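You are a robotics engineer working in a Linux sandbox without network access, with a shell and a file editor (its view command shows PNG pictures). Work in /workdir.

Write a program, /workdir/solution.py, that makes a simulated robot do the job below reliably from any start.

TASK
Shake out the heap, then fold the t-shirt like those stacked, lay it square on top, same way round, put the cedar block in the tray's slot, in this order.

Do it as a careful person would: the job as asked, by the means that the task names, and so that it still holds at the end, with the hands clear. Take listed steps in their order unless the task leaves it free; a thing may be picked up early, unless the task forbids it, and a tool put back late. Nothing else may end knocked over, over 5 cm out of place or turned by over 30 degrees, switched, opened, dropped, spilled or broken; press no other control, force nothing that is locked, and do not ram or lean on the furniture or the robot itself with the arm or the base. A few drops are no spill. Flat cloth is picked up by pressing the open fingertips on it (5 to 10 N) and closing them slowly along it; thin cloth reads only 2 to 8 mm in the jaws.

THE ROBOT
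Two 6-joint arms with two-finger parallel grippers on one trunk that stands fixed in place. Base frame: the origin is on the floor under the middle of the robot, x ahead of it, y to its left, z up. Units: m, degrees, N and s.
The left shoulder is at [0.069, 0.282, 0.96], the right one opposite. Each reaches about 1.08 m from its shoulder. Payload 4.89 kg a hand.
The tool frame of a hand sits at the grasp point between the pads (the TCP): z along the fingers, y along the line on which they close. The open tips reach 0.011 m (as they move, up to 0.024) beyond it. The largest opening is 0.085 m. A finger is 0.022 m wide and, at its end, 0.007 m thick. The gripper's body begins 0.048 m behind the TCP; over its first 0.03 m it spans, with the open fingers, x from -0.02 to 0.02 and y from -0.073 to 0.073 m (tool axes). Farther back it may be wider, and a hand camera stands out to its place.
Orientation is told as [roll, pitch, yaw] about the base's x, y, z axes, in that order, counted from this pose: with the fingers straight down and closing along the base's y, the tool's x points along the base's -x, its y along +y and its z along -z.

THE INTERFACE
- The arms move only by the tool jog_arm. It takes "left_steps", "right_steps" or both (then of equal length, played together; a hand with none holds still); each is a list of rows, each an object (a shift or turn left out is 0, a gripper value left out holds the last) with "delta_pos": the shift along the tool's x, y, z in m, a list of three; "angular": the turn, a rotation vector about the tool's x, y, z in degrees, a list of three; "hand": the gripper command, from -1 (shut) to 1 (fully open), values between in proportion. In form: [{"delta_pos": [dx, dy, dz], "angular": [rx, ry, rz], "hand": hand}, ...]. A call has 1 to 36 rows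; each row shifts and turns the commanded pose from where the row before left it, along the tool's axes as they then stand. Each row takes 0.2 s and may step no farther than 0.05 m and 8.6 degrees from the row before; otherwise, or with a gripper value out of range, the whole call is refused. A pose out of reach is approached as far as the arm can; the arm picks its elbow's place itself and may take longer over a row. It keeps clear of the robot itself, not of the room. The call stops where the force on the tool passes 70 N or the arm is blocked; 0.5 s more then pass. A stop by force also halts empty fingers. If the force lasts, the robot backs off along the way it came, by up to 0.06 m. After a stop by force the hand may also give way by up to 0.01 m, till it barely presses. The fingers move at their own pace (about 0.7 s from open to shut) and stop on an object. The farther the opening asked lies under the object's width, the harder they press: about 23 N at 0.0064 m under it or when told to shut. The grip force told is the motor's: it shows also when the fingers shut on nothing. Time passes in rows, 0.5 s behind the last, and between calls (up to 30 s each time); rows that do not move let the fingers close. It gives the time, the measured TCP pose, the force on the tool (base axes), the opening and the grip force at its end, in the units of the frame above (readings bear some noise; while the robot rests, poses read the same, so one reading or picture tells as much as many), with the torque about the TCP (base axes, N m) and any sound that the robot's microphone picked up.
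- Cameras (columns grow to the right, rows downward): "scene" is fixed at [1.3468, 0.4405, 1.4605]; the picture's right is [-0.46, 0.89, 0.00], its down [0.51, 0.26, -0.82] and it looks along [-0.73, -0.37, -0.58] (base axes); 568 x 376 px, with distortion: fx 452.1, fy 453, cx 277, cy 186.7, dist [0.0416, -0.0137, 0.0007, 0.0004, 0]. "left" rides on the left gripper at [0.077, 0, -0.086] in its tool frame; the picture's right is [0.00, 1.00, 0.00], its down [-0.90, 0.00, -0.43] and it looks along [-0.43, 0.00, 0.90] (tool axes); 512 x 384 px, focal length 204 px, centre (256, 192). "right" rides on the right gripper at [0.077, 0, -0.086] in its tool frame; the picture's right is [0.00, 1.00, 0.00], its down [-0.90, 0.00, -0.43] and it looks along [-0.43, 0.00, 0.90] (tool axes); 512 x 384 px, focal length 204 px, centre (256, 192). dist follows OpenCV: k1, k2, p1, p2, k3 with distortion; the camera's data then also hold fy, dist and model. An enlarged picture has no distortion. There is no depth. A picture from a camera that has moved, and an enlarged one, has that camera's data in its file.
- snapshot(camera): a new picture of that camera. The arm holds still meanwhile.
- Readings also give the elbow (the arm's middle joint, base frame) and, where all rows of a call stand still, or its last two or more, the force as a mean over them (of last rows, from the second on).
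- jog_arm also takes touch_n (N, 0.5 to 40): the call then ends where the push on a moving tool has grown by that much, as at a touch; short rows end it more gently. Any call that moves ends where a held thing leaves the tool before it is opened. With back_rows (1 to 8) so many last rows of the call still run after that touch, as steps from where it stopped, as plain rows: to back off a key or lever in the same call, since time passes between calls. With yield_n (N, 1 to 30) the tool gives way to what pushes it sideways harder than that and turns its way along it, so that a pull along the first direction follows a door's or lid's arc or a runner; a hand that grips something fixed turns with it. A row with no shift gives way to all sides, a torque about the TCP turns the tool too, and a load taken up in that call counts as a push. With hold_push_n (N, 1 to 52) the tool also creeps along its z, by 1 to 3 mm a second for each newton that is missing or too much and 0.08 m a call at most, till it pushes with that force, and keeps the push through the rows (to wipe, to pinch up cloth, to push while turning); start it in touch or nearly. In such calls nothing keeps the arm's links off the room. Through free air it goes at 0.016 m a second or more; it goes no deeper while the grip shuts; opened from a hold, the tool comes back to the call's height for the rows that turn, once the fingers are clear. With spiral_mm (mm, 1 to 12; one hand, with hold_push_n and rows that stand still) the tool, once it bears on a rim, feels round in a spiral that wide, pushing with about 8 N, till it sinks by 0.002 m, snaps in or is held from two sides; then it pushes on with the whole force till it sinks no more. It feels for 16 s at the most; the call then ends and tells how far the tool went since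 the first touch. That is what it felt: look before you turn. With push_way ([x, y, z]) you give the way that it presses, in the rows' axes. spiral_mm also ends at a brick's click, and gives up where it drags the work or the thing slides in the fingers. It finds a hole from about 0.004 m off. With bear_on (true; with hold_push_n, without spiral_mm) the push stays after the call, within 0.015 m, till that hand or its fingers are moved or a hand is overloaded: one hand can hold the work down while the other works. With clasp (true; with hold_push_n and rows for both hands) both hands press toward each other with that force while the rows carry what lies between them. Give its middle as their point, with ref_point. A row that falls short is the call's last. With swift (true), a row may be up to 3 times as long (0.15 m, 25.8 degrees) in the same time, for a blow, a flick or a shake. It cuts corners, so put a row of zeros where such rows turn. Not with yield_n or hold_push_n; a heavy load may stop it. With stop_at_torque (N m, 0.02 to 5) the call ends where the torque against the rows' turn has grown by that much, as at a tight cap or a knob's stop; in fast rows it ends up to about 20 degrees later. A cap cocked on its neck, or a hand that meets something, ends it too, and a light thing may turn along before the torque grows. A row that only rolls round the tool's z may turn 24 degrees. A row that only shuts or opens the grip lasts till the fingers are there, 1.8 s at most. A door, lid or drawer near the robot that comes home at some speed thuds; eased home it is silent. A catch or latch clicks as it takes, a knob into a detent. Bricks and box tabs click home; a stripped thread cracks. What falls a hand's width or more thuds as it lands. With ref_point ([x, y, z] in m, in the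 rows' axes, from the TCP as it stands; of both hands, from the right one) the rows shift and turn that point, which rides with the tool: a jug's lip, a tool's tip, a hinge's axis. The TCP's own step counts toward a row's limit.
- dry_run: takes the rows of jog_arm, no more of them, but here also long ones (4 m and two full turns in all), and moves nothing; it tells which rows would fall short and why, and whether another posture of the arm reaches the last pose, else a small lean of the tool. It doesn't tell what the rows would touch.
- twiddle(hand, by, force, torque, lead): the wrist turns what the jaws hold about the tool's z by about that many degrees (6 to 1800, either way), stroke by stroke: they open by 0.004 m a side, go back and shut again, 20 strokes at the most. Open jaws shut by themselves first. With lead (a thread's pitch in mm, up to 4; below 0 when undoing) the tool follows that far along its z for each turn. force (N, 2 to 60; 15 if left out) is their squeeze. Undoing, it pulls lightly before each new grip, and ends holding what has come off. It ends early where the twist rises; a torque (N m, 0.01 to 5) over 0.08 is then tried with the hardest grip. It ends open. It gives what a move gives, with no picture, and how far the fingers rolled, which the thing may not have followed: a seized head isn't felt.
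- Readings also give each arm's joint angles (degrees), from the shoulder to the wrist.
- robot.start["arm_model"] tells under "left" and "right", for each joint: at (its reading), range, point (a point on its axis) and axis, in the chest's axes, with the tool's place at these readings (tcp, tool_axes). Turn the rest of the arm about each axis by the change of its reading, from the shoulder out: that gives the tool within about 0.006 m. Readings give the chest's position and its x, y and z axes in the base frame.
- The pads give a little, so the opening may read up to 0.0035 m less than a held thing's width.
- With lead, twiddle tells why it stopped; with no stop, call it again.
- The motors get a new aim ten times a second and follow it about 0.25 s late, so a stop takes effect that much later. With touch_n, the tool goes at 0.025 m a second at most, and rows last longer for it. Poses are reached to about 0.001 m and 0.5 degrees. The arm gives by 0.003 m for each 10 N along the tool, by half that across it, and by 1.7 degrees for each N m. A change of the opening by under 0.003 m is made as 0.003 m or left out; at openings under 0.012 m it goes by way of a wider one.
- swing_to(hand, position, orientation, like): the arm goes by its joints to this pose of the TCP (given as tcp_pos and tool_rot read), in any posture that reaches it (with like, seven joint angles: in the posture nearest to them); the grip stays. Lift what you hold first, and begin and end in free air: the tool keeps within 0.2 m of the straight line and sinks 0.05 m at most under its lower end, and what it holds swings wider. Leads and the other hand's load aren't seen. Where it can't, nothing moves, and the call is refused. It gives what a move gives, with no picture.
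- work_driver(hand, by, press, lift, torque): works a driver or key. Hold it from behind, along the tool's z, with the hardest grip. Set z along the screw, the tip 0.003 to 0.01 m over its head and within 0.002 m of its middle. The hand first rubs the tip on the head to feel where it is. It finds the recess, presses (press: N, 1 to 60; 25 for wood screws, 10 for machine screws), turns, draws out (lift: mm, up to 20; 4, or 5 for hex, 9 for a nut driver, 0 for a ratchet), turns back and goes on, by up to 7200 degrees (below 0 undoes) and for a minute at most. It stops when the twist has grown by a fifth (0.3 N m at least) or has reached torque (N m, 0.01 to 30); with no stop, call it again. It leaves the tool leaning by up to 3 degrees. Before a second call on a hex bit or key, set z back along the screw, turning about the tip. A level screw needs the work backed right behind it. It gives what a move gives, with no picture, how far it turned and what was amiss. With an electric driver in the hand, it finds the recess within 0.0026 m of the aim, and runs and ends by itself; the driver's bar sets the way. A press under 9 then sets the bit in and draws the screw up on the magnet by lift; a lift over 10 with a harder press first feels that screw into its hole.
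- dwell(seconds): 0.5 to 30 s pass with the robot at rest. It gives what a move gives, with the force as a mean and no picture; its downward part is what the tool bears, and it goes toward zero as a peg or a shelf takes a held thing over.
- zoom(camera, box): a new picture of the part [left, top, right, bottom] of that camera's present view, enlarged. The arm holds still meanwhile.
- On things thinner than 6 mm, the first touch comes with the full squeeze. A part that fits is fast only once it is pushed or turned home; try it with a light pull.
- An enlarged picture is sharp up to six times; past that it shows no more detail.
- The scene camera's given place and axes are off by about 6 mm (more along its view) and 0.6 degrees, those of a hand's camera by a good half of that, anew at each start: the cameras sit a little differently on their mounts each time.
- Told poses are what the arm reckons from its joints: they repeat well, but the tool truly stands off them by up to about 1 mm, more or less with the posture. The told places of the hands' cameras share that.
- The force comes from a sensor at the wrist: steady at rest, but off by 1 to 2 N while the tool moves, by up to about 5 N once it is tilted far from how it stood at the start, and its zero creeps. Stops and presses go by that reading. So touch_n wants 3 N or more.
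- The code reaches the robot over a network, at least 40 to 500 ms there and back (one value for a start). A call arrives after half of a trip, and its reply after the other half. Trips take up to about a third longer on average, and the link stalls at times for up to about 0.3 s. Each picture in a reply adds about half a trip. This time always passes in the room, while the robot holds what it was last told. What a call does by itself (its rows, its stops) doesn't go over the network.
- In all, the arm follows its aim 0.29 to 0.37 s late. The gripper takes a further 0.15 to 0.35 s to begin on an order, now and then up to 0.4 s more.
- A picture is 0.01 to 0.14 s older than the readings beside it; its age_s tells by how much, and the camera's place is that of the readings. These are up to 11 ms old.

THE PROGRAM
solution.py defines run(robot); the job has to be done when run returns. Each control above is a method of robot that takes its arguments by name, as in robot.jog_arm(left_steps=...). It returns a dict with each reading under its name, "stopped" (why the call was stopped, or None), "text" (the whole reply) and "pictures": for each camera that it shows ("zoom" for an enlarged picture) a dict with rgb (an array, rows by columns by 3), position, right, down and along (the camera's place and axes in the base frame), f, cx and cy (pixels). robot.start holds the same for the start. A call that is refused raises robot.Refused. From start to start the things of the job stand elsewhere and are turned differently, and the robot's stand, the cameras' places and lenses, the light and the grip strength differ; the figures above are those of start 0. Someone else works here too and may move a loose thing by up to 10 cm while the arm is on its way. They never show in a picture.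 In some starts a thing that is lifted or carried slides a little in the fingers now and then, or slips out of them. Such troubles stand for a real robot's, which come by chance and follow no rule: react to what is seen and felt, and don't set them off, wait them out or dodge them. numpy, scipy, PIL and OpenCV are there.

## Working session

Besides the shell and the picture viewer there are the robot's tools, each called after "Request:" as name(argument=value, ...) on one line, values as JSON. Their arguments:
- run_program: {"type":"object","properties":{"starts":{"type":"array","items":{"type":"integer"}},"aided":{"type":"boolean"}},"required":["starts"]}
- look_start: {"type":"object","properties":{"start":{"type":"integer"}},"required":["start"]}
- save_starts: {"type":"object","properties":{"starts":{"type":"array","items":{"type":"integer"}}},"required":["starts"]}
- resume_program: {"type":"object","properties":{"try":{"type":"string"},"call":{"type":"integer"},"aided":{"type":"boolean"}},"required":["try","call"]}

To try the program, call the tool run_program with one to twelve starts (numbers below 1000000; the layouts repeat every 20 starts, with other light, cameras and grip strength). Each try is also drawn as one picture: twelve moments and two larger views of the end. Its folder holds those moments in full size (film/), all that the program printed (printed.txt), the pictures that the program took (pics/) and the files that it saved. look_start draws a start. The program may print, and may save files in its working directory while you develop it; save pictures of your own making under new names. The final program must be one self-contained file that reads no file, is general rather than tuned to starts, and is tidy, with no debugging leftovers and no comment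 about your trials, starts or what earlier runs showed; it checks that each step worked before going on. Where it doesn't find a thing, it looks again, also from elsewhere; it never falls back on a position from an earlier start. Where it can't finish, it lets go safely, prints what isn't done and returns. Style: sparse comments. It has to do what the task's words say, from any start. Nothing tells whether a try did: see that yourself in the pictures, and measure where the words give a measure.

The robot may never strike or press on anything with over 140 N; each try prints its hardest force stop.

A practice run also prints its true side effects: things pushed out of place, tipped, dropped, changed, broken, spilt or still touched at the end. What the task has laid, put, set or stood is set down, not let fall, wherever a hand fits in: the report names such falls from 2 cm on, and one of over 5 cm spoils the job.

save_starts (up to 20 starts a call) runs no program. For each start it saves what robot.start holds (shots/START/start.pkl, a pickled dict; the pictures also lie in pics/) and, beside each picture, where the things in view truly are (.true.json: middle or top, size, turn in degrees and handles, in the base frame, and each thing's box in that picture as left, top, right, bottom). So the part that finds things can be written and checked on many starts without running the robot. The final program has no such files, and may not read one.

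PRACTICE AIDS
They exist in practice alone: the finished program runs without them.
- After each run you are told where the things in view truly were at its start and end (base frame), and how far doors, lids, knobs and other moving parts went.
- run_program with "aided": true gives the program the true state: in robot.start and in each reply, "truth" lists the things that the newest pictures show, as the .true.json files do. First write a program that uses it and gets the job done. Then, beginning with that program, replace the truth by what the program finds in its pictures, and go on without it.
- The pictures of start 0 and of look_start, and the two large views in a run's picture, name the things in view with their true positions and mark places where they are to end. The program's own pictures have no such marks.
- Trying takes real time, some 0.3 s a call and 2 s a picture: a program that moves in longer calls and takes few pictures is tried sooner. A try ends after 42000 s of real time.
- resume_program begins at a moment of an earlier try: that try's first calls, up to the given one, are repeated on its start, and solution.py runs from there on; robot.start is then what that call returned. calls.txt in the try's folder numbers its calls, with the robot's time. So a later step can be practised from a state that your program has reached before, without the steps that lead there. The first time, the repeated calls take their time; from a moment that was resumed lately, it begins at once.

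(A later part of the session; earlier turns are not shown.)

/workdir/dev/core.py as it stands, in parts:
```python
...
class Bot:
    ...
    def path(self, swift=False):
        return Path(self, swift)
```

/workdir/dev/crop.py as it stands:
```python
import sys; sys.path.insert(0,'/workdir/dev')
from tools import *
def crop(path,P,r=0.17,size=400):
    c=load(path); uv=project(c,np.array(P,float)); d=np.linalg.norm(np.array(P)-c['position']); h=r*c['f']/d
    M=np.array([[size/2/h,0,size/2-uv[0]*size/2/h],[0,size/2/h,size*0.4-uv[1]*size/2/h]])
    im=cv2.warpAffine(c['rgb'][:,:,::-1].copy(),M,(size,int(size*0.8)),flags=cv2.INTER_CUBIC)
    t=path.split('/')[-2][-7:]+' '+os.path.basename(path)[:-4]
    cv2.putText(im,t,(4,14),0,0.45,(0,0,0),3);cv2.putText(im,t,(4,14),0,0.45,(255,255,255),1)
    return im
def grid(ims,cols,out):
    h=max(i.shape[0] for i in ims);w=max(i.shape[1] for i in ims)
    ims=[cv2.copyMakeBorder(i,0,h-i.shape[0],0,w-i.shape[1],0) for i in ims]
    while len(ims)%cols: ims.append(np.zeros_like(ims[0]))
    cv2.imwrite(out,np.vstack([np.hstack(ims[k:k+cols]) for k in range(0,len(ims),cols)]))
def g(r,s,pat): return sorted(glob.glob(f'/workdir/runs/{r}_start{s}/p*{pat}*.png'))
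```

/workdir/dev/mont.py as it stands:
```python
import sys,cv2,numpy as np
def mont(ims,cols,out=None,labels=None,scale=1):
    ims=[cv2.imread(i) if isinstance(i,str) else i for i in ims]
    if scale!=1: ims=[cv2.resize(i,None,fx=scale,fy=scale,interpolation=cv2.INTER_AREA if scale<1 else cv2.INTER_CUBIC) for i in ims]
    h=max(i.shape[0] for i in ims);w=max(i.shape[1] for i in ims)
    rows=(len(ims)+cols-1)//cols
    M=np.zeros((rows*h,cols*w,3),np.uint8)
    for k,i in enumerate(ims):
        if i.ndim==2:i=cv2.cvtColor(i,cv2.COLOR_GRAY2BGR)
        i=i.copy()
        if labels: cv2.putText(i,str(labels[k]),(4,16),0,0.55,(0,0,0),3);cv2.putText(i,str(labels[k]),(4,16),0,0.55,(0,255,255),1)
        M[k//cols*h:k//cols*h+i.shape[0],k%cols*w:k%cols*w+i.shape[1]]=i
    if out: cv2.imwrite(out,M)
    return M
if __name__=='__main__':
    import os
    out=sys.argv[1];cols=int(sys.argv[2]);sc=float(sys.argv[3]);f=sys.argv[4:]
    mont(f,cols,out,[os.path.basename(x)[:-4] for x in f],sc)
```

```bash
cd /workdir; ls runs/010_start7 runs/010_start8 | head -120; cut -c1-260 runs/010_start1/log.txt | sed -n 1,200p | grep -v "pic p" | sed -n 18,110p
```

```text
runs/010_start7:
calls.txt
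film
film.png
log.txt
p01_look_left.json
p01_look_left.png
p02_look_right.json
p02_look_right.png
p03_look_left.json
p03_look_left.png
p04_look_left.json
p04_look_left.png
p05_look_left.json
p05_look_left.png
p06_state_zleft.json
p06_state_zleft.png
p07_hang_scene.json
p07_hang_scene.png
p08_look_left.json
p08_look_left.png
p09_state_zleft.json
p09_state_zleft.png
p10_hang_scene.json
p10_hang_scene.png
p11_ahead_scene.json
p11_ahead_scene.png
p12_look_left.json
p12_look_left.png
p13_state_zleft.json
p13_state_zleft.png
p14_hang_scene.json
p14_hang_scene.png
p15_ahead_scene.json
p15_ahead_scene.png
p16_look_left.json
p16_look_left.png
p17_state_zleft.json
p17_state_zleft.png
p18_over_scene.json
p18_over_scene.png
p19_look_left.json
p19_look_left.png
p20_fold1_zleft.json
p20_fold1_zleft.png
p21_over_scene.json
p21_over_scene.png
p22_look_left.json
p22_look_left.png
p23_fold2_zleft.json
p23_fold2_zleft.png
p24_over_scene.json
p24_over_scene.png
p25_look_left.json
p25_look_left.png
p26_fold3_zleft.json
p26_fold3_zleft.png
p27_look_left.json
p27_look_left.png
p28_look_left.json
p28_look_left.png
p29_look_left.json
p29_look_left.png
p30_pilelaid_scene.json
p30_pilelaid_scene.png
p31_look_left.json
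p31_look_left.png
p32_stacked_zleft.json
p32_stacked_zleft.png
p33_stacked_scene.json
p33_stacked_scene.png
pics
printed.txt
solution.py

runs/010_start8:
calls.txt
film
film.png
log.txt
p01_look_left.json
p01_look_left.png
p02_look_right.json
p02_look_right.png
p03_look_left.json
p03_look_left.png
p04_look_left.json
p04_look_left.png
p05_look_left.json
p05_look_left.png
p06_state_zleft.json
p06_state_zleft.png
p07_hang_scene.json
p07_hang_scene.png
p08_look_left.json
p08_look_left.png
p09_state_zleft.json
p09_state_zleft.png
p10_hang_scene.json
p10_hang_scene.png
p11_ahead_scene.json
p11_ahead_scene.png
p12_look_left.json
p12_look_left.png
p13_state_zleft.json
p13_state_zleft.png
p14_hang_scene.json
p14_hang_scene.png
p15_ahead_scene.json
p15_ahead_scene.png
p16_look_left.json
p16_look_left.png
p17_state_zleft.json
p17_state_zleft.png
p18_over_scene.json
p18_over_scene.png
p19_look_left.json
p19_look_left.png
p20_fold1_zleft.json
p20_fold1_zleft.png
#19 jog_arm n=7 t=39.7 real=76  {'swift': True} | l [0.775, 0.151, 1.263] [45, -7, -97] F[-0.3, 0.3, -1.9] g0.0072 | r [0.776, -0.011, 1.264] [-45, -7, 97] F[0.4, -0.4, -0.6] g0.0040
     T [[0.787, 0.161, 1.029], [0.798, -0.005, 0.992], [0.79, -0.021, 1.253], [0.795, 0.156, 1.245]] [0.819, 0.049, 1.086] 0.16 1.266
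#20 jog_arm n=30 t=46.2 real=204 stopped in row 30 (right hand): the force on the tool change {'touch_n': 3} | l [0.774, 0.288, 1.264] [45, -7, -97] F[-0.6, 0.8, -1.3] g0.0000 | r [0.774, -0.148, 1.265] [-45, -7, 97] F[0.0, -1.0, -0.8] g0.0040
     T [[0.742, -0.283, 0.869], [0.842, -0.304, 1.061], [0.788, -0.158, 1.254], [0.792, -0.178, 0.858]] [0.857, -0.19, 1.08] 0.17 1.264
TROUBLE the left hand holds no cloth
#21 jog_arm n=1 t=48.1 real=62   | l [0.774, 0.288, 1.264] [45, -7, -97] F[-0.5, 1.2, -1.1] g0.0848 | r [0.774, -0.148, 1.265] [-45, -7, 97] F[-0.1, -0.7, -0.5] g0.0040
     T [[0.73, -0.106, 0.852], [0.828, -0.163, 0.99], [0.789, -0.158, 1.253], [0.786, -0.054, 0.852]] [0.86, -0.125, 1.065] 0.11 1.264
#22 jog_arm n=7 t=50.2 real=66  {'swift': True} | l [0.551, 0.349, 1.179] [0, 0, 0] F[-0.5, 0.7, 0.2] g0.0848
     T [[0.738, -0.119, 0.852], [0.828, -0.175, 0.992], [0.789, -0.158, 1.253], [0.782, -0.071, 0.851]] [0.86, -0.135, 1.065] 0.1 1.264
#23 jog_arm n=29 t=56.7 real=192  {'swift': True} | r [0.778, -0.18, 0.91] [0, -20, 90] F[-0.3, 0.4, 0.4] g0.0036
     T [[0.707, 0.258, 0.852], [0.782, 0.03, 0.852], [0.78, -0.187, 0.89], [0.806, 0.236, 0.851]] [0.796, 0.016, 0.856] 0.38 0.911
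#24 jog_arm n=5 t=59.0 real=37   | r [0.778, -0.18, 1.01] [0, -20, 90] F[0.0, -0.1, -0.2] g0.0600
     T [[0.707, 0.258, 0.852], [0.782, 0.03, 0.852], [0.783, -0.18, 0.851], [0.806, 0.236, 0.851]] [0.796, 0.017, 0.856] 0.39 0.896
#25 jog_arm n=4 t=61.3 real=7  {'swift': True} | l [0.721, 0.121, 1.25] [0, -5, -5] F[-0.3, -0.3, -0.2] g0.0848 | r [0.601, -0.25, 1.18] [0, -10, 20] F[0.0, -0.2, -0.3] g0.0852
STATE misfit 16.674 area 0.046 flat False origin [0.823, -0.156] d [0.023, 1.0] front True sh False hem False off [0.002, 0.011, 0.112]
#28 jog_arm n=6 t=64.1 real=16  {'swift': True} | r [0.776, -0.172, 0.879] [0, 0, 30] F[0.0, -0.1, 0.3] g0.0452
     T [[0.707, 0.258, 0.852], [0.782, 0.03, 0.852], [0.782, -0.181, 0.851], [0.806, 0.236, 0.851]] [0.796, 0.017, 0.856] 0.39 0.896
#29 jog_arm n=9 t=69.1 real=145   | r [0.776, -0.172, 0.876] [0, 0, 30] F[-0.1, 0.0, 7.0] g0.0040
     T [[0.697, 0.245, 0.852], [0.786, 0.022, 0.852], [0.779, -0.173, 0.851], [0.809, 0.226, 0.851]] [0.8, 0.007, 0.855] 0.39 0.893
#30 jog_arm n=3 t=70.6 real=51  {'swift': True} | l [0.55, 0.35, 1.179] [0, 0, 0] F[0.1, 0.2, -0.6] g0.0848
     T [[0.697, 0.244, 0.852], [0.786, 0.022, 0.852], [0.779, -0.173, 0.851], [0.809, 0.226, 0.851]] [0.8, 0.007, 0.855] 0.39 0.893
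#31 jog_arm n=29 t=77.1 real=180  {'swift': True} | r [0.779, -0.18, 0.906] [0, -20, 90] F[0.2, 0.4, 0.8] g0.0040
     T [[0.735, 0.179, 0.852], [0.839, 0.034, 0.852], [0.781, -0.17, 0.884], [0.749, 0.252, 0.854]] [0.836, 0.036, 0.862] 0.38 0.904
#32 jog_arm n=4 t=78.6 real=39  {'swift': True} | l [0.8, 0.18, 1.128] [0, -14, 0] F[-1.1, 0.8, -0.5] g0.0848
     T [[0.735, 0.179, 0.852], [0.839, 0.034, 0.852], [0.781, -0.17, 0.883], [0.749, 0.252, 0.854]] [0.836, 0.036, 0.862] 0.38 0.904
#34 jog_arm n=7 t=81.7 real=83  {'swift': True} | l [0.415, 0.18, 0.877] [0, -15, -44] F[-0.4, 0.8, 0.5] g0.0400
     T [[0.735, 0.179, 0.852], [0.839, 0.033, 0.852], [0.781, -0.17, 0.883], [0.749, 0.252, 0.854]] [0.836, 0.036, 0.862] 0.38 0.904
#35 jog_arm n=9 t=84.8 real=69   | l [0.414, 0.18, 0.871] [0, -15, -44] F[0.0, 0.1, 0.1] g0.0000
TROUBLE the left hand holds no cloth
#36 jog_arm n=4 t=87.1 real=54   | l [0.414, 0.18, 1.049] [0, -15, -44] F[-0.1, 0.2, -0.5] g0.0848 | r [0.78, -0.18, 1.049] [0, -20, 89] F[0.2, -0.2, -0.4] g0.0040
     T [[0.742, 0.106, 0.852], [0.846, -0.036, 0.852], [0.781, -0.17, 1.026], [0.759, 0.178, 0.854]] [0.839, -0.042, 0.868] 0.33 1.047
#37 jog_arm n=3 t=88.4 real=30  {'swift': True} | l [0.549, 0.35, 1.18] [0, 0, 0] F[0.4, 0.3, -0.4] g0.0848
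     T [[0.742, 0.106, 0.852], [0.846, -0.036, 0.852], [0.781, -0.17, 1.027], [0.759, 0.178, 0.854]] [0.839, -0.042, 0.868] 0.33 1.047
#38 jog_arm n=29 t=94.9 real=138  {'swift': True} | r [0.78, -0.18, 0.909] [0, -20, 90] F[-0.3, 0.2, 0.0] g0.0040
     T [[0.733, 0.209, 0.852], [0.797, 0.039, 0.852], [0.781, -0.17, 0.886], [0.767, 0.255, 0.859]] [0.848, 0.033, 0.852] 0.4 0.907
#39 jog_arm n=5 t=97.4 real=29   | r [0.78, -0.18, 1.009] [0, -20, 90] F[0.0, -0.3, -0.6] g0.0604
     T [[0.733, 0.209, 0.852], [0.797, 0.039, 0.852], [0.784, -0.179, 0.857], [0.767, 0.255, 0.858]] [0.848, 0.033, 0.852] 0.42 0.881
#40 jog_arm n=4 t=98.9 real=5  {'swift': True} | l [0.72, 0.119, 1.248] [0, -5, -5] F[-0.6, 0.1, -0.3] g0.0848 | r [0.599, -0.25, 1.178] [0, -10, 20] F[-0.1, -0.3, -0.2] g0.0852
STATE misfit 17.619 area 0.048 flat False origin [0.748, -0.163] d [-0.224, 0.975] front None sh False hem False off [0.016, 0.006, 0.087]
#43 jog_arm n=7 t=101.6 real=13  {'swift': True} | l [0.754, 0.237, 0.88] [0, 0, -30] F[-0.5, 0.9, 0.8] g0.0448
     T [[0.733, 0.209, 0.851], [0.797, 0.039, 0.852], [0.784, -0.179, 0.857], [0.766, 0.256, 0.858]] [0.848, 0.033, 0.852] 0.42 0.881
#44 jog_arm n=9 t=109.8 real=216   | l [0.755, 0.236, 0.879] [0, 0, -30] F[-0.9, -1.6, 10.1] g0.0072
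     T [[0.742, 0.223, 0.851], [0.798, 0.048, 0.852], [0.778, -0.166, 0.858], [0.757, 0.239, 0.851]] [0.849, 0.043, 0.852] 0.41 0.88
#45 jog_arm n=2 t=110.9 real=31  {'swift': True} | r [0.549, -0.35, 1.179] [0, 0, 0] F[0.1, 0.4, -0.2] g0.0852
     T [[0.743, 0.224, 0.851], [0.798, 0.048, 0.852], [0.778, -0.166, 0.858], [0.757, 0.239, 0.851]] [0.849, 0.043, 0.852] 0.41 0.88
#46 jog_arm n=29 t=117.4 real=141  {'swift': True} | l [0.779, 0.281, 0.904] [0, -20, -90] F[-0.5, 0.0, 0.3] g0.0036
     T [[0.721, 0.099, 0.851], [0.87, -0.08, 0.852], [0.74, -0.126, 0.862], [0.779, 0.27, 0.877]] [0.827, 0.089, 0.879] 0.43 0.907
#47 jog_arm n=4 t=118.8 real=35  {'swift': True} | r [0.801, -0.08, 1.13] [0, -15, 0] F[-0.5, -0.6, 0.1] g0.0852
#49 jog_arm n=7 t=121.1 real=48  {'swift': True} | r [0.416, -0.076, 0.878] [0, -15, 44] F[-0.3, -0.1, 0.2] g0.0400
     T [[0.721, 0.099, 0.851], [0.87, -0.08, 0.852], [0.74, -0.126, 0.862], [0.78, 0.27, 0.877]] [0.827, 0.09, 0.879] 0.43 0.907
#50 jog_arm n=9 t=124.9 real=74   | r [0.416, -0.076, 0.872] [0, -15, 44] F[-0.1, -0.3, 0.3] g0.0000
TROUBLE the right hand holds no cloth
#51 jog_arm n=4 t=126.3 real=30   | l [0.78, 0.282, 1.049] [0, -20, -90] F[0.2, 0.4, -0.7] g0.0036 | r [0.415, -0.076, 1.049] [0, -15, 44] F[0.0, 0.0, -0.5] g0.0852
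     T [[0.704, 0.154, 0.852], [0.87, -0.014, 0.852], [0.744, -0.061, 0.862], [0.78, 0.27, 1.022]] [0.83, 0.149, 0.886] 0.38 1.049
#52 jog_arm n=4 t=127.8 real=29  {'swift': True} | r [0.55, -0.35, 1.179] [0, 0, 0] F[0.0, 0.3, -0.5] g0.0852
#53 jog_arm n=29 t=134.4 real=127  {'swift': True} | l [0.78, 0.281, 0.909] [0, -20, -90] F[-0.2, -0.1, -0.1] g0.0036
     T [[0.704, 0.094, 0.852], [0.859, -0.088, 0.852], [0.75, -0.13, 0.859], [0.781, 0.269, 0.882]] [0.826, 0.093, 0.879] 0.43 0.91
#54 jog_arm n=5 t=137.1 real=37   | l [0.78, 0.281, 1.009] [0, -20, -90] F[-0.8, 0.6, -0.4] g0.0608
     T [[0.704, 0.093, 0.852], [0.859, -0.088, 0.852], [0.75, -0.13, 0.859], [0.796, 0.277, 0.871]] [0.827, 0.092, 0.878] 0.44 0.896
#55 jog_arm n=5 t=139.6 real=7  {'swift': True} | l [0.72, 0.12, 1.25] [0, -5, -5] F[-0.3, 0.2, -0.3] g0.0852 | r [0.6, -0.25, 1.18] [0, -10, 20] F[0.3, -0.5, -0.6] g0.0852
STATE misfit 17.53 area 0.049 flat False origin [0.727, 0.284] d [-0.067, -0.998] front True sh False hem False off [0.003, 0.058, 0.104]
#58 jog_arm n=7 t=142.5 real=18  {'swift': True} | l [0.784, 0.274, 0.878] [0, 0, -30] F[0.1, 0.2, 0.3] g0.0452
     T [[0.704, 0.093, 0.852], [0.859, -0.088, 0.852], [0.75, -0.13, 0.859], [0.766, 0.307, 0.868]] [0.827, 0.092, 0.878] 0.45 0.887
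#59 jog_arm n=9 t=150.3 real=299   | l [0.784, 0.272, 0.877] [0, 0, -30] F[-1.1, -1.5, 10.6] g0.0064
     T [[0.706, 0.107, 0.852], [0.857, -0.081, 0.852], [0.746, -0.117, 0.859], [0.782, 0.295, 0.869]] [0.829, 0.103, 0.878] 0.44 0.886
#60 jog_arm n=2 t=152.3 real=95  {'swift': True} | r [0.551, -0.35, 1.179] [0, 0, 1] F[0.5, 0.8, -0.7] g0.0852
     T [[0.706, 0.107, 0.852], [0.857, -0.081, 0.852], [0.746, -0.117, 0.859], [0.782, 0.295, 0.868]] [0.829, 0.103, 0.878] 0.44 0.886
#61 jog_arm n=29 t=158.8 real=218  {'swift': True} | l [0.78, 0.281, 0.905] [0, -20, -90] F[-0.3, -0.2, 0.2] g0.0036
     T [[0.775, 0.112, 0.856], [0.793, -0.126, 0.853], [0.69, -0.095, 0.868], [0.799, 0.287, 0.883]] [0.814, 0.106, 0.867] 0.43 0.901
#62 jog_arm n=4 t=160.4 real=42  {'swift': True} | r [0.8, -0.078, 1.128] [0, -15, 0] F[0.5, -0.3, -0.6] g0.0852
     T [[0.775, 0.112, 0.856], [0.793, -0.126, 0.853], [0.69, -0.095, 0.868], [0.799, 0.288, 0.882]] [0.814, 0.106, 0.867] 0.43 0.9
#64 jog_arm n=7 t=163.5 real=77  {'swift': True} | r [0.416, -0.08, 0.879] [0, -15, 44] F[0.3, -0.1, -0.2] g0.0404
     T [[0.775, 0.112, 0.856], [0.793, -0.126, 0.853], [0.69, -0.095, 0.868], [0.799, 0.287, 0.882]] [0.814, 0.106, 0.867] 0.43 0.9
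#65 jog_arm n=9 t=167.6 real=100   | r [0.416, -0.08, 0.873] [0, -15, 44] F[0.2, -0.2, 0.2] g0.0000
TROUBLE the right hand holds no cloth
#66 jog_arm n=4 t=169.2 real=41   | l [0.779, 0.281, 1.05] [0, -20, -90] F[-0.1, 0.0, 0.0] g0.0036 | r [0.414, -0.08, 1.049] [0, -15, 44] F[0.2, -0.2, -0.4] g0.0852
     T [[0.755, 0.153, 0.857], [0.801, -0.064, 0.853], [0.697, -0.037, 0.868], [0.798, 0.286, 1.028]] [0.81, 0.153, 0.911] 0.34 1.045
#67 jog_arm n=4 t=170.9 real=39  {'swift': True} | r [0.55, -0.35, 1.18] [0, 0, 0] F[0.2, 0.3, -0.5] g0.0852
     T [[0.755, 0.153, 0.857], [0.801, -0.064, 0.853], [0.697, -0.037, 0.868], [0.798, 0.286, 1.027]] [0.81, 0.154, 0.91] 0.34 1.044
#68 jog_arm n=29 t=177.4 real=154  {'swift': True} | l [0.78, 0.281, 0.909] [0, -20, -90] F[-0.7, 0.0, -0.3] g0.0036
     T [[0.795, 0.115, 0.858], [0.793, -0.124, 0.858], [0.677, -0.09, 0.868], [0.798, 0.286, 0.89]] [0.807, 0.105, 0.869] 0.45 0.903
#69 jog_arm n=5 t=179.8 real=28   | l [0.78, 0.28, 1.009] [0, -20, -90] F[-0.1, 0.6, -0.6] g0.0608
     T [[0.795, 0.115, 0.858], [0.793, -0.124, 0.857], [0.677, -0.09, 0.868], [0.803, 0.318, 0.857]] [0.807, 0.104, 0.869] 0.47 0.884
#70 jog_arm n=5 t=182.4 real=7  {'swift': True} | l [0.718, 0.122, 1.248] [0, -5, -5] F[0.1, 0.0, -0.3] g0.0852 | r [0.6, -0.25, 1.18] [0, -10, 20] F[0.2, 0.2, -0.3] g0.0852
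STATE misfit 15.181 area 0.053 flat False origin [0.808, 0.289] d [-0.375, -0.927] front None sh False hem False off [0.015, 0.045, 0.097]
#73 jog_arm n=7 t=185.1 real=12  {'swift': True} | r [0.784, -0.107, 0.879] [0, 0, 30] F[0.3, 0.2, 0.0] g0.0452
#74 jog_arm n=9 t=190.4 real=99   | r [0.784, -0.107, 0.875] [0, 0, 30] F[-0.2, 1.1, 3.9] g0.0032
     T [[0.795, 0.109, 0.857], [0.79, -0.106, 0.86], [0.681, -0.098, 0.868], [0.796, 0.314, 0.857]] [0.807, 0.096, 0.87] 0.47 0.884
#75 jog_arm n=3 t=192.6 real=45  {'swift': True} | l [0.55, 0.349, 1.18] [0, 0, 0] F[-0.3, 0.0, 0.0] g0.0852
     T [[0.795, 0.109, 0.857], [0.79, -0.106, 0.86], [0.681, -0.099, 0.868], [0.796, 0.314, 0.857]] [0.807, 0.096, 0.869] 0.47 0.884
#76 jog_arm n=29 t=199.1 real=119  {'swift': True} | r [0.779, -0.18, 0.907] [0, -20, 90] F[0.3, 0.6, 0.1] g0.0032
     T [[0.806, -0.061, 0.852], [0.781, -0.169, 0.895], [0.734, -0.009, 0.852], [0.792, 0.237, 0.857]] [0.716, 0.158, 0.852] 0.47 0.914
#77 jog_arm n=4 t=200.7 real=29  {'swift': True} | l [0.8, 0.18, 1.129] [0, -15, 0] F[-0.5, 0.6, -0.2] g0.0852
```

```bash
cd /workdir; for s in 0 3; do echo == $s; cut -c1-230 runs/010_start$s/log.txt | grep -v "pic p" | sed -n '12,200p' | awk '/TROUBLE/{print; exit} {print}' | grep -v '^     T' ; done; cut -c1-230 runs/010_start1/log.txt | grep -v "pic p" | sed -n 11,19p
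```

```text
== 0
#14 jog_arm n=4 t=24.4 real=6  {'swift': True} | l [0.719, 0.12, 1.248] [0, -5, -5] F[0.5, 0.9, -0.4] g0.0852 | r [0.6, -0.25, 1.18] [0, -10, 20] F[-0.2, 0.9, 0.0] g0.0852
STATE misfit 33.258 area 0.022 flat True origin [0.688, -0.23] d [0.266, 0.964] front True sh False hem False off [0.111, 0.129, 0.274]
#17 jog_arm n=8 t=27.9 real=19  {'swift': True} | l [0.774, 0.132, 0.883] [0, -15, -53] F[-0.2, -0.1, 0.8] g0.0451 | r [0.884, -0.022, 0.883] [0, -25, 97] F[0.1, -0.7, 1.0] g0.0451
#18 jog_arm n=9 t=37.3 real=361   | l [0.773, 0.132, 0.878] [0, -16, -53] F[-0.5, -0.4, 4.2] g0.0060 | r [0.883, -0.021, 0.878] [0, -25, 97] F[-0.3, -0.1, 3.5] g0.0040
#19 jog_arm n=8 t=39.8 real=124  {'swift': True} | l [0.776, 0.155, 1.265] [45, -7, -97] F[0.8, -1.6, -1.0] g0.0036 | r [0.772, -0.016, 1.265] [-46, -7, 97] F[1.1, 1.4, -1.9] g0.0036
#20 jog_arm n=30 t=45.0 real=168 stopped in row 22 (left hand): the force on the tool changed {'touch_n': 3} | l [0.776, 0.255, 1.266] [45, -7, -97] F[0.1, -2.7, -0.7] g0.0036 | r [0.773, -0.115, 1.264] [-46, -7, 97] F[0.6, 2.8, -
#21 jog_arm n=8 t=48.4 real=86  {'swift': True} | l [0.777, 0.251, 1.265] [45, -7, -97] F[0.4, -2.4, -0.6] g0.0036 | r [0.774, -0.111, 1.263] [-46, -7, 97] F[0.5, 2.6, -1.7] g0.0036
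#22 jog_arm n=12 t=50.1 real=55 stopped in row 5 (left hand): the force on the tool changed  {'touch_n': 3} | l [0.776, 0.262, 1.264] [45, -7, -97] F[0.2, -4.1, -0.7] g0.0036 | r [0.773, -0.122, 1.264] [-46, -7, 97] F[0.4, 4.4, -1
#23 jog_arm n=8 t=52.5 real=102  {'swift': True} | l [0.777, 0.258, 1.265] [45, -7, -97] F[-0.1, -2.9, -0.9] g0.0036 | r [0.774, -0.117, 1.262] [-46, -7, 97] F[0.8, 3.4, -2.0] g0.0036
#25 jog_arm n=13 t=56.6 real=148  {'swift': True} | l [0.642, 0.239, 0.892] [31, -8, -95] F[0.9, -2.4, 0.0] g0.0032 | r [0.643, -0.137, 0.893] [-31, -9, 95] F[0.6, 3.3, -0.5] g0.0036
#26 jog_arm n=10 t=60.1 real=69  {'swift': True} | l [0.72, 0.12, 1.25] [0, -5, -5] F[0.1, 0.1, 0.4] g0.0852 | r [0.6, -0.25, 1.182] [0, -10, 20] F[-0.7, 0.8, -0.2] g0.0852
#27 jog_arm n=1 t=62.1 real=7  {'swift': True} | l [0.72, 0.119, 1.25] [0, -5, -5] F[0.5, 0.2, 0.2] g0.0852 | r [0.601, -0.25, 1.179] [0, -10, 20] F[0.4, 0.8, -0.2] g0.0852
STATE misfit 11.489 area 0.055 flat False origin [0.436, 0.156] d [0.854, -0.521] front True sh False hem False off [0.007, 0.047, 0.039]
#30 jog_arm n=6 t=65.4 real=19  {'swift': True} | r [0.685, -0.137, 0.88] [0, 0, 30] F[0.2, -0.2, 0.9] g0.0451
#31 jog_arm n=9 t=74.3 real=277   | r [0.685, -0.136, 0.877] [0, 0, 30] F[-0.6, 0.6, 7.1] g0.0065
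#32 jog_arm n=3 t=75.9 real=51  {'swift': True} | l [0.549, 0.35, 1.18] [-1, -1, 0] F[0.4, 0.1, 0.8] g0.0852
#33 jog_arm n=29 t=83.4 real=184  {'swift': True} | r [0.78, -0.178, 0.908] [0, -20, 90] F[0.4, -0.1, 0.3] g0.0056
#34 jog_arm n=4 t=85.9 real=45  {'swift': True} | l [0.799, 0.181, 1.13] [0, -15, 0] F[1.2, -0.1, -0.2] g0.0852
#36 jog_arm n=7 t=89.6 real=61  {'swift': True} | l [0.412, 0.155, 0.877] [0, -15, -42] F[0.5, 0.5, 0.4] g0.0404
#37 jog_arm n=9 t=94.0 real=85   | l [0.412, 0.155, 0.872] [0, -15, -42] F[1.1, 0.3, 0.5] g0.0000
TROUBLE the left hand holds no cloth
== 3
#14 jog_arm n=4 t=25.2 real=10  {'swift': True} | l [0.721, 0.12, 1.25] [0, -5, -5] F[0.5, 0.0, 0.0] g0.0851 | r [0.601, -0.249, 1.179] [0, -10, 20] F[-0.4, 0.1, 0.1] g0.0851
STATE misfit 33.269 area 0.022 flat True origin [1.018, 0.337] d [-0.372, -0.928] front True sh False hem False off [0.116, 0.134, 0.213]
#17 jog_arm n=8 t=30.4 real=45  {'swift': True} | l [0.773, 0.134, 0.882] [0, -15, -53] F[0.4, 0.3, 0.1] g0.0451 | r [0.88, -0.022, 0.883] [0, -25, 97] F[-0.9, -1.4, 0.4] g0.0451
#18 jog_arm n=9 t=40.5 real=373   | l [0.772, 0.134, 0.877] [0, -15, -53] F[-0.3, -0.6, 4.0] g0.0035 | r [0.88, -0.022, 0.878] [0, -25, 97] F[-1.8, -1.4, 3.7] g0.0056
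#19 jog_arm n=7 t=43.0 real=114  {'swift': True} | l [0.775, 0.157, 1.264] [45, -7, -97] F[2.1, 1.7, -1.1] g0.0032 | r [0.772, -0.017, 1.264] [-45, -7, 97] F[-1.8, -0.7, -0.5] g0.0035
#20 jog_arm n=30 t=48.5 real=167 stopped in row 23 (left hand): the force on the tool changed {'touch_n': 3} | l [0.775, 0.259, 1.264] [45, -7, -97] F[1.6, -1.3, -0.3] g0.0032 | r [0.772, -0.119, 1.265] [-46, -7, 97] F[-1.5, 1.4, 
#21 jog_arm n=8 t=51.2 real=75  {'swift': True} | l [0.775, 0.253, 1.265] [45, -7, -97] F[1.4, -0.3, -0.3] g0.0032 | r [0.772, -0.114, 1.264] [-46, -7, 97] F[-2.4, 1.0, 0.2] g0.0035
#22 jog_arm n=12 t=53.0 real=77 stopped in row 5 (left hand): the force on the tool changed  {'touch_n': 3} | l [0.775, 0.264, 1.265] [45, -7, -97] F[2.2, -2.3, -0.3] g0.0032 | r [0.773, -0.124, 1.265] [-46, -7, 97] F[-1.7, 2.9, -
#23 jog_arm n=8 t=55.7 real=111  {'swift': True} | l [0.775, 0.258, 1.265] [45, -7, -97] F[1.7, -1.4, -0.7] g0.0032 | r [0.772, -0.119, 1.264] [-46, -7, 97] F[-1.7, 0.9, 0.0] g0.0035
#25 jog_arm n=13 t=59.9 real=142  {'swift': True} | l [0.641, 0.239, 0.892] [31, -8, -95] F[1.4, -1.2, -0.3] g0.0032 | r [0.64, -0.138, 0.892] [-31, -9, 95] F[-0.8, 1.3, -0.4] g0.0035
#26 jog_arm n=10 t=63.9 real=67  {'swift': True} | l [0.722, 0.121, 1.249] [0, -5, -5] F[-0.1, -0.3, -0.6] g0.0851 | r [0.602, -0.25, 1.18] [0, -9, 20] F[-0.8, -0.2, -0.4] g0.0847
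#27 jog_arm n=1 t=65.2 real=4  {'swift': True} | l [0.72, 0.12, 1.25] [0, -5, -5] F[-0.4, 0.0, -0.4] g0.0851 | r [0.601, -0.25, 1.18] [0, -10, 20] F[-0.4, -0.2, 0.2] g0.0847
STATE misfit 11.241 area 0.058 flat False origin [0.425, 0.17] d [0.831, -0.557] front True sh False hem False off [0.012, 0.074, 0.068]
#30 jog_arm n=6 t=69.0 real=19  {'swift': True} | r [0.66, -0.132, 0.88] [0, 0, 30] F[-0.1, -0.6, 0.3] g0.0448
#31 jog_arm n=9 t=73.9 real=148   | r [0.66, -0.132, 0.877] [0, 0, 30] F[-0.3, 1.6, 6.4] g0.0035
#32 jog_arm n=3 t=75.8 real=67  {'swift': True} | l [0.55, 0.35, 1.18] [0, 0, 0] F[0.2, -0.2, -0.3] g0.0851
#33 jog_arm n=29 t=82.6 real=190  {'swift': True} | r [0.78, -0.181, 0.907] [0, -20, 90] F[-0.6, -0.9, 0.4] g0.0035
#34 jog_arm n=4 t=85.3 real=81  {'swift': True} | l [0.801, 0.182, 1.13] [0, -15, 0] F[0.1, -0.1, -0.7] g0.0851
#36 jog_arm n=7 t=89.3 real=82  {'swift': True} | l [0.42, 0.178, 0.88] [0, -15, -43] F[0.0, 0.6, -0.3] g0.0409
#37 jog_arm n=9 t=92.8 real=88   | l [0.42, 0.177, 0.874] [0, -15, -43] F[0.5, 0.2, -0.3] g0.0000
TROUBLE the left hand holds no cloth
survey 0.849 0.6 [0.09700000286102295, -0.6259999871253967] [-0.421999990940094, -0.04500000178813934] ([0.75, 0.524], 6.0) 0.919 [0.199, 0.182] ([0.771, 0.374], 6.5)
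#14 jog_arm n=4 t=21.4 real=7  {'swift': True} | l [0.718, 0.12, 1.25] [0, -5, -5] F[0.0, 0.3, -0.2] g0.0852 | r [0.601, -0.251, 1.178] [0, -10, 20] F[-0.3, 0.2, 0.3] g0.0852
STATE misfit 32.691 area 0.022 flat True origin [1.139, 0.154] d [-0.998, -0.058] front True sh False hem False off [0.107, 0.132, 0.287]
#17 jog_arm n=8 t=24.1 real=22  {'swift': True} | l [0.769, 0.153, 0.881] [0, -15, -55] F[-0.5, -0.1, 0.6] g0.0452 | r [0.867, 0.007, 0.882] [0, -20, 95] F[-0.2, 0.0, 0.8] g0.0452
     T [[0.751, 0.044, 0.854], [0.821, 0.04, 0.852], [0.884, 0.002, 0.855], [0.785, 0.166, 0.851]] [0.882, 0.12, 0.859] 0.19 0.949
#18 jog_arm n=9 t=37.6 real=547   | l [0.77, 0.152, 0.877] [0, -15, -55] F[-0.5, 0.7, 4.4] g0.0080 | r [0.866, 0.007, 0.877] [0, -20, 95] F[-0.5, 0.2, 2.5] g0.0040
     T [[0.751, 0.044, 0.854], [0.827, 0.037, 0.852], [0.868, 0.0, 0.857], [0.77, 0.156, 0.85]] [0.883, 0.12, 0.858] 0.17 0.949
#19 jog_arm n=7 t=39.7 real=76  {'swift': True} | l [0.775, 0.151, 1.263] [45, -7, -97] F[-0.3, 0.3, -1.9] g0.0072 | r [0.776, -0.011, 1.264] [-45, -7, 97] F[0.4, -0.4, -0.6] g0.0040
     T [[0.787, 0.161, 1.029], [0.798, -0.005, 0.992], [0.79, -0.021, 1.253], [0.795, 0.156, 1.245]] [0.819, 0.049, 1.086] 0.16 1.266
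```

```bash
cd /workdir; python3 - <<'E'
import sys; sys.path.insert(0,'dev')
from crop import *
from mont import mont
fs=[]
for s in (7,8,2):
    fs+=g('010',s,'state_z')[-2:]+g('010',s,'fold')+ (g('010',s,'stacked_z') or g('010',s,'fold3'))
print(fs)
mont(fs,6,'pics/m1.png',[f.split('/')[-2][-1]+' '+f.split('/')[-1][:-4] for f in fs],0.5)
print(cv2.imread('pics/m1.png').shape)
E
```

```text
['/workdir/runs/010_start7/p13_state_zleft.png', '/workdir/runs/010_start7/p17_state_zleft.png', '/workdir/runs/010_start7/p20_fold1_zleft.png', '/workdir/runs/010_start7/p23_fold2_zleft.png', '/workdir/runs/010_start7/p26_fold3_zleft.png', '/workdir/runs/010_start7/p32_stacked_zleft.png', '/workdir/runs/010_start8/p13_state_zleft.png', '/workdir/runs/010_start8/p17_state_zleft.png', '/workdir/runs/010_start8/p20_fold1_zleft.png', '/workdir/runs/010_start8/p23_fold2_zleft.png', '/workdir/runs/010_start8/p26_fold3_zleft.png', '/workdir/runs/010_start8/p33_stacked_zleft.png', '/workdir/runs/010_start2/p22_state_zleft.png', '/workdir/runs/010_start2/p25_state_zleft.png', '/workdir/runs/010_start2/p28_fold1_zleft.png', '/workdir/runs/010_start2/p31_fold2_zleft.png', '/workdir/runs/010_start2/p34_fold3_zleft.png', '/workdir/runs/010_start2/p34_fold3_zleft.png']
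(576, 1536, 3)
```

```bash
cd /workdir; python3 - <<'E'
import sys; sys.path.insert(0,'dev')
from crop import *
from mont import mont
fs=[]
for s in (7,8):
    fs+=g('010',s,'state_z')[-1:]+g('010',s,'fold')+ g('010',s,'stacked_z')+g('010',s,'stacked_sc')
mont(fs,3,'pics/m1.png',[f.split('/')[-2][-1]+' '+f.split('/')[-1][:-4] for f in fs],1)
print(cv2.imread('pics/m1.png').shape)
E
```

```text
(1536, 1704, 3)
```

View /workdir/pics/m1.png

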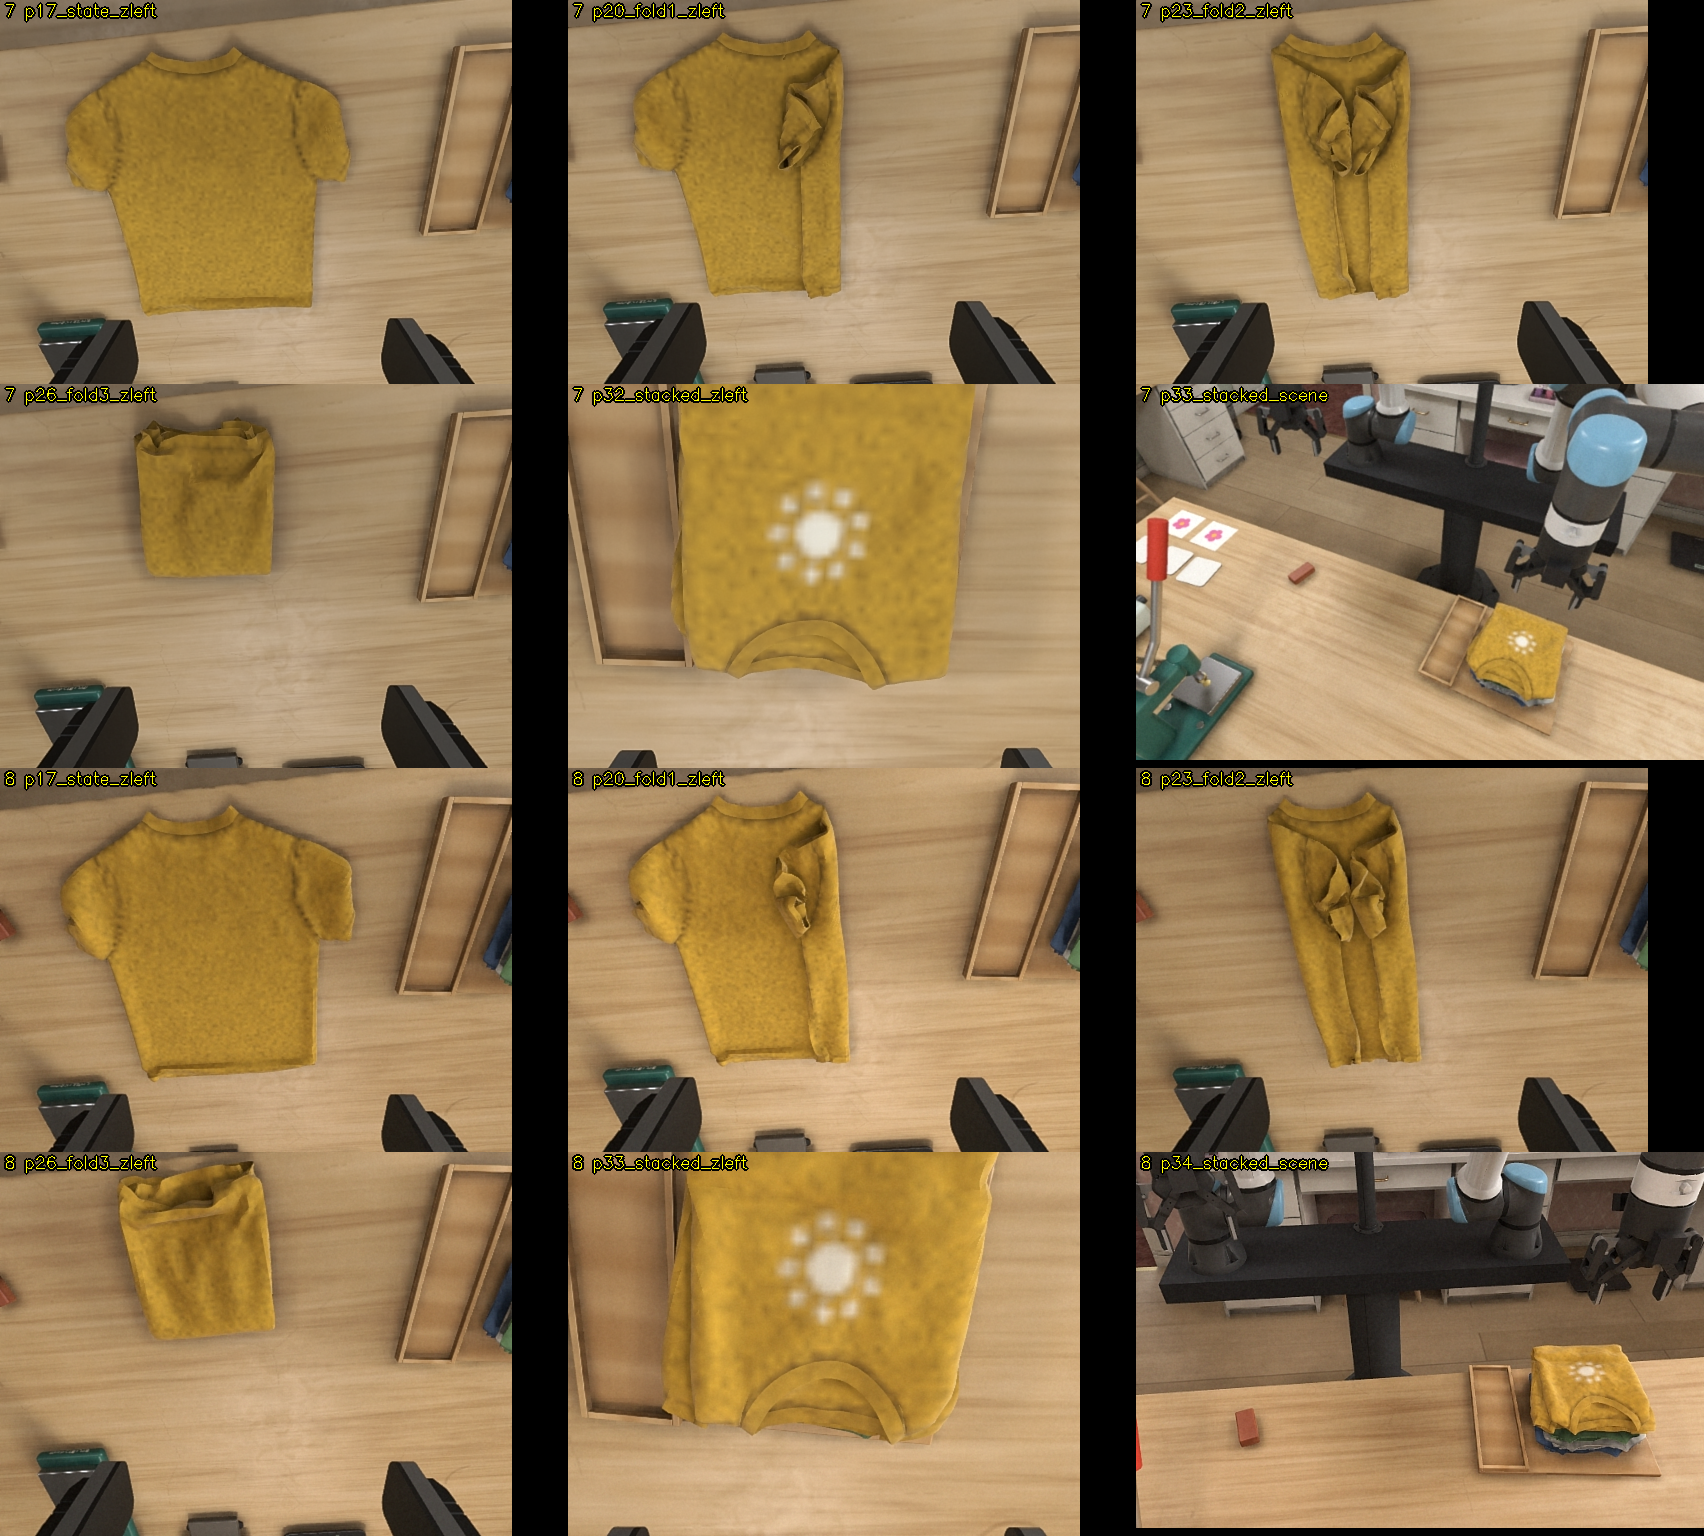

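View /workdir/runs/010_start8/film.png

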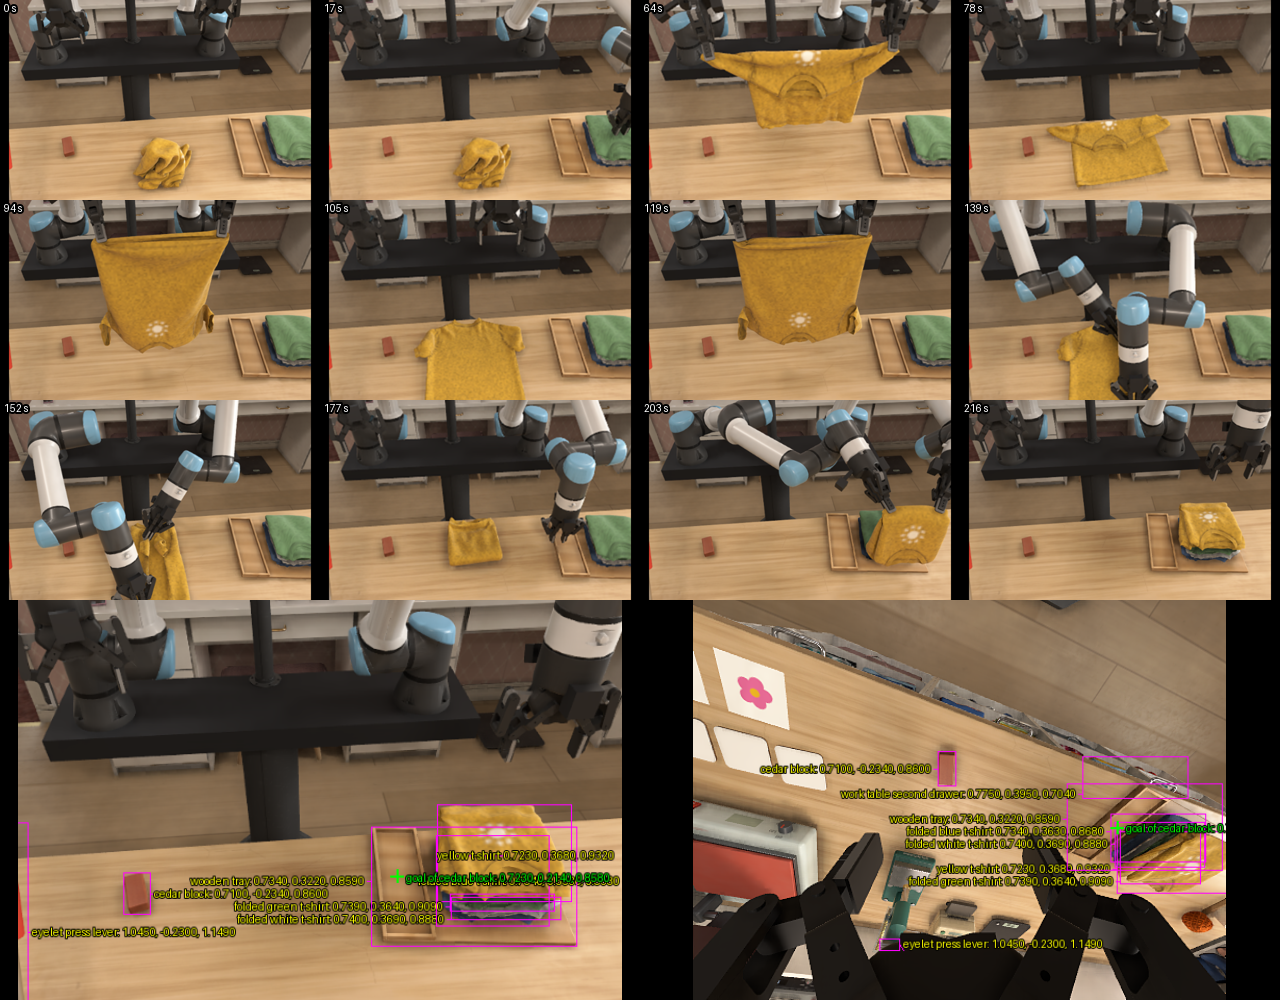

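```bash
cd /workdir; python3 - <<'E'
import sys; sys.path.insert(0,'dev')
from crop import *
from mont import mont
fs=[]
for s in (0,3,2):
    fs+=g('010',s,'state_z')[1:]
fs+=[g('010',0,'look_left')[6]]
mont(fs,4,'pics/m2.png',[f.split('/')[-2][-1]+' '+f.split('/')[-1][:-4] for f in fs],0.8)
print(cv2.imread('pics/m2.png').shape)
E
```

```text
(1228, 1640, 3)
```

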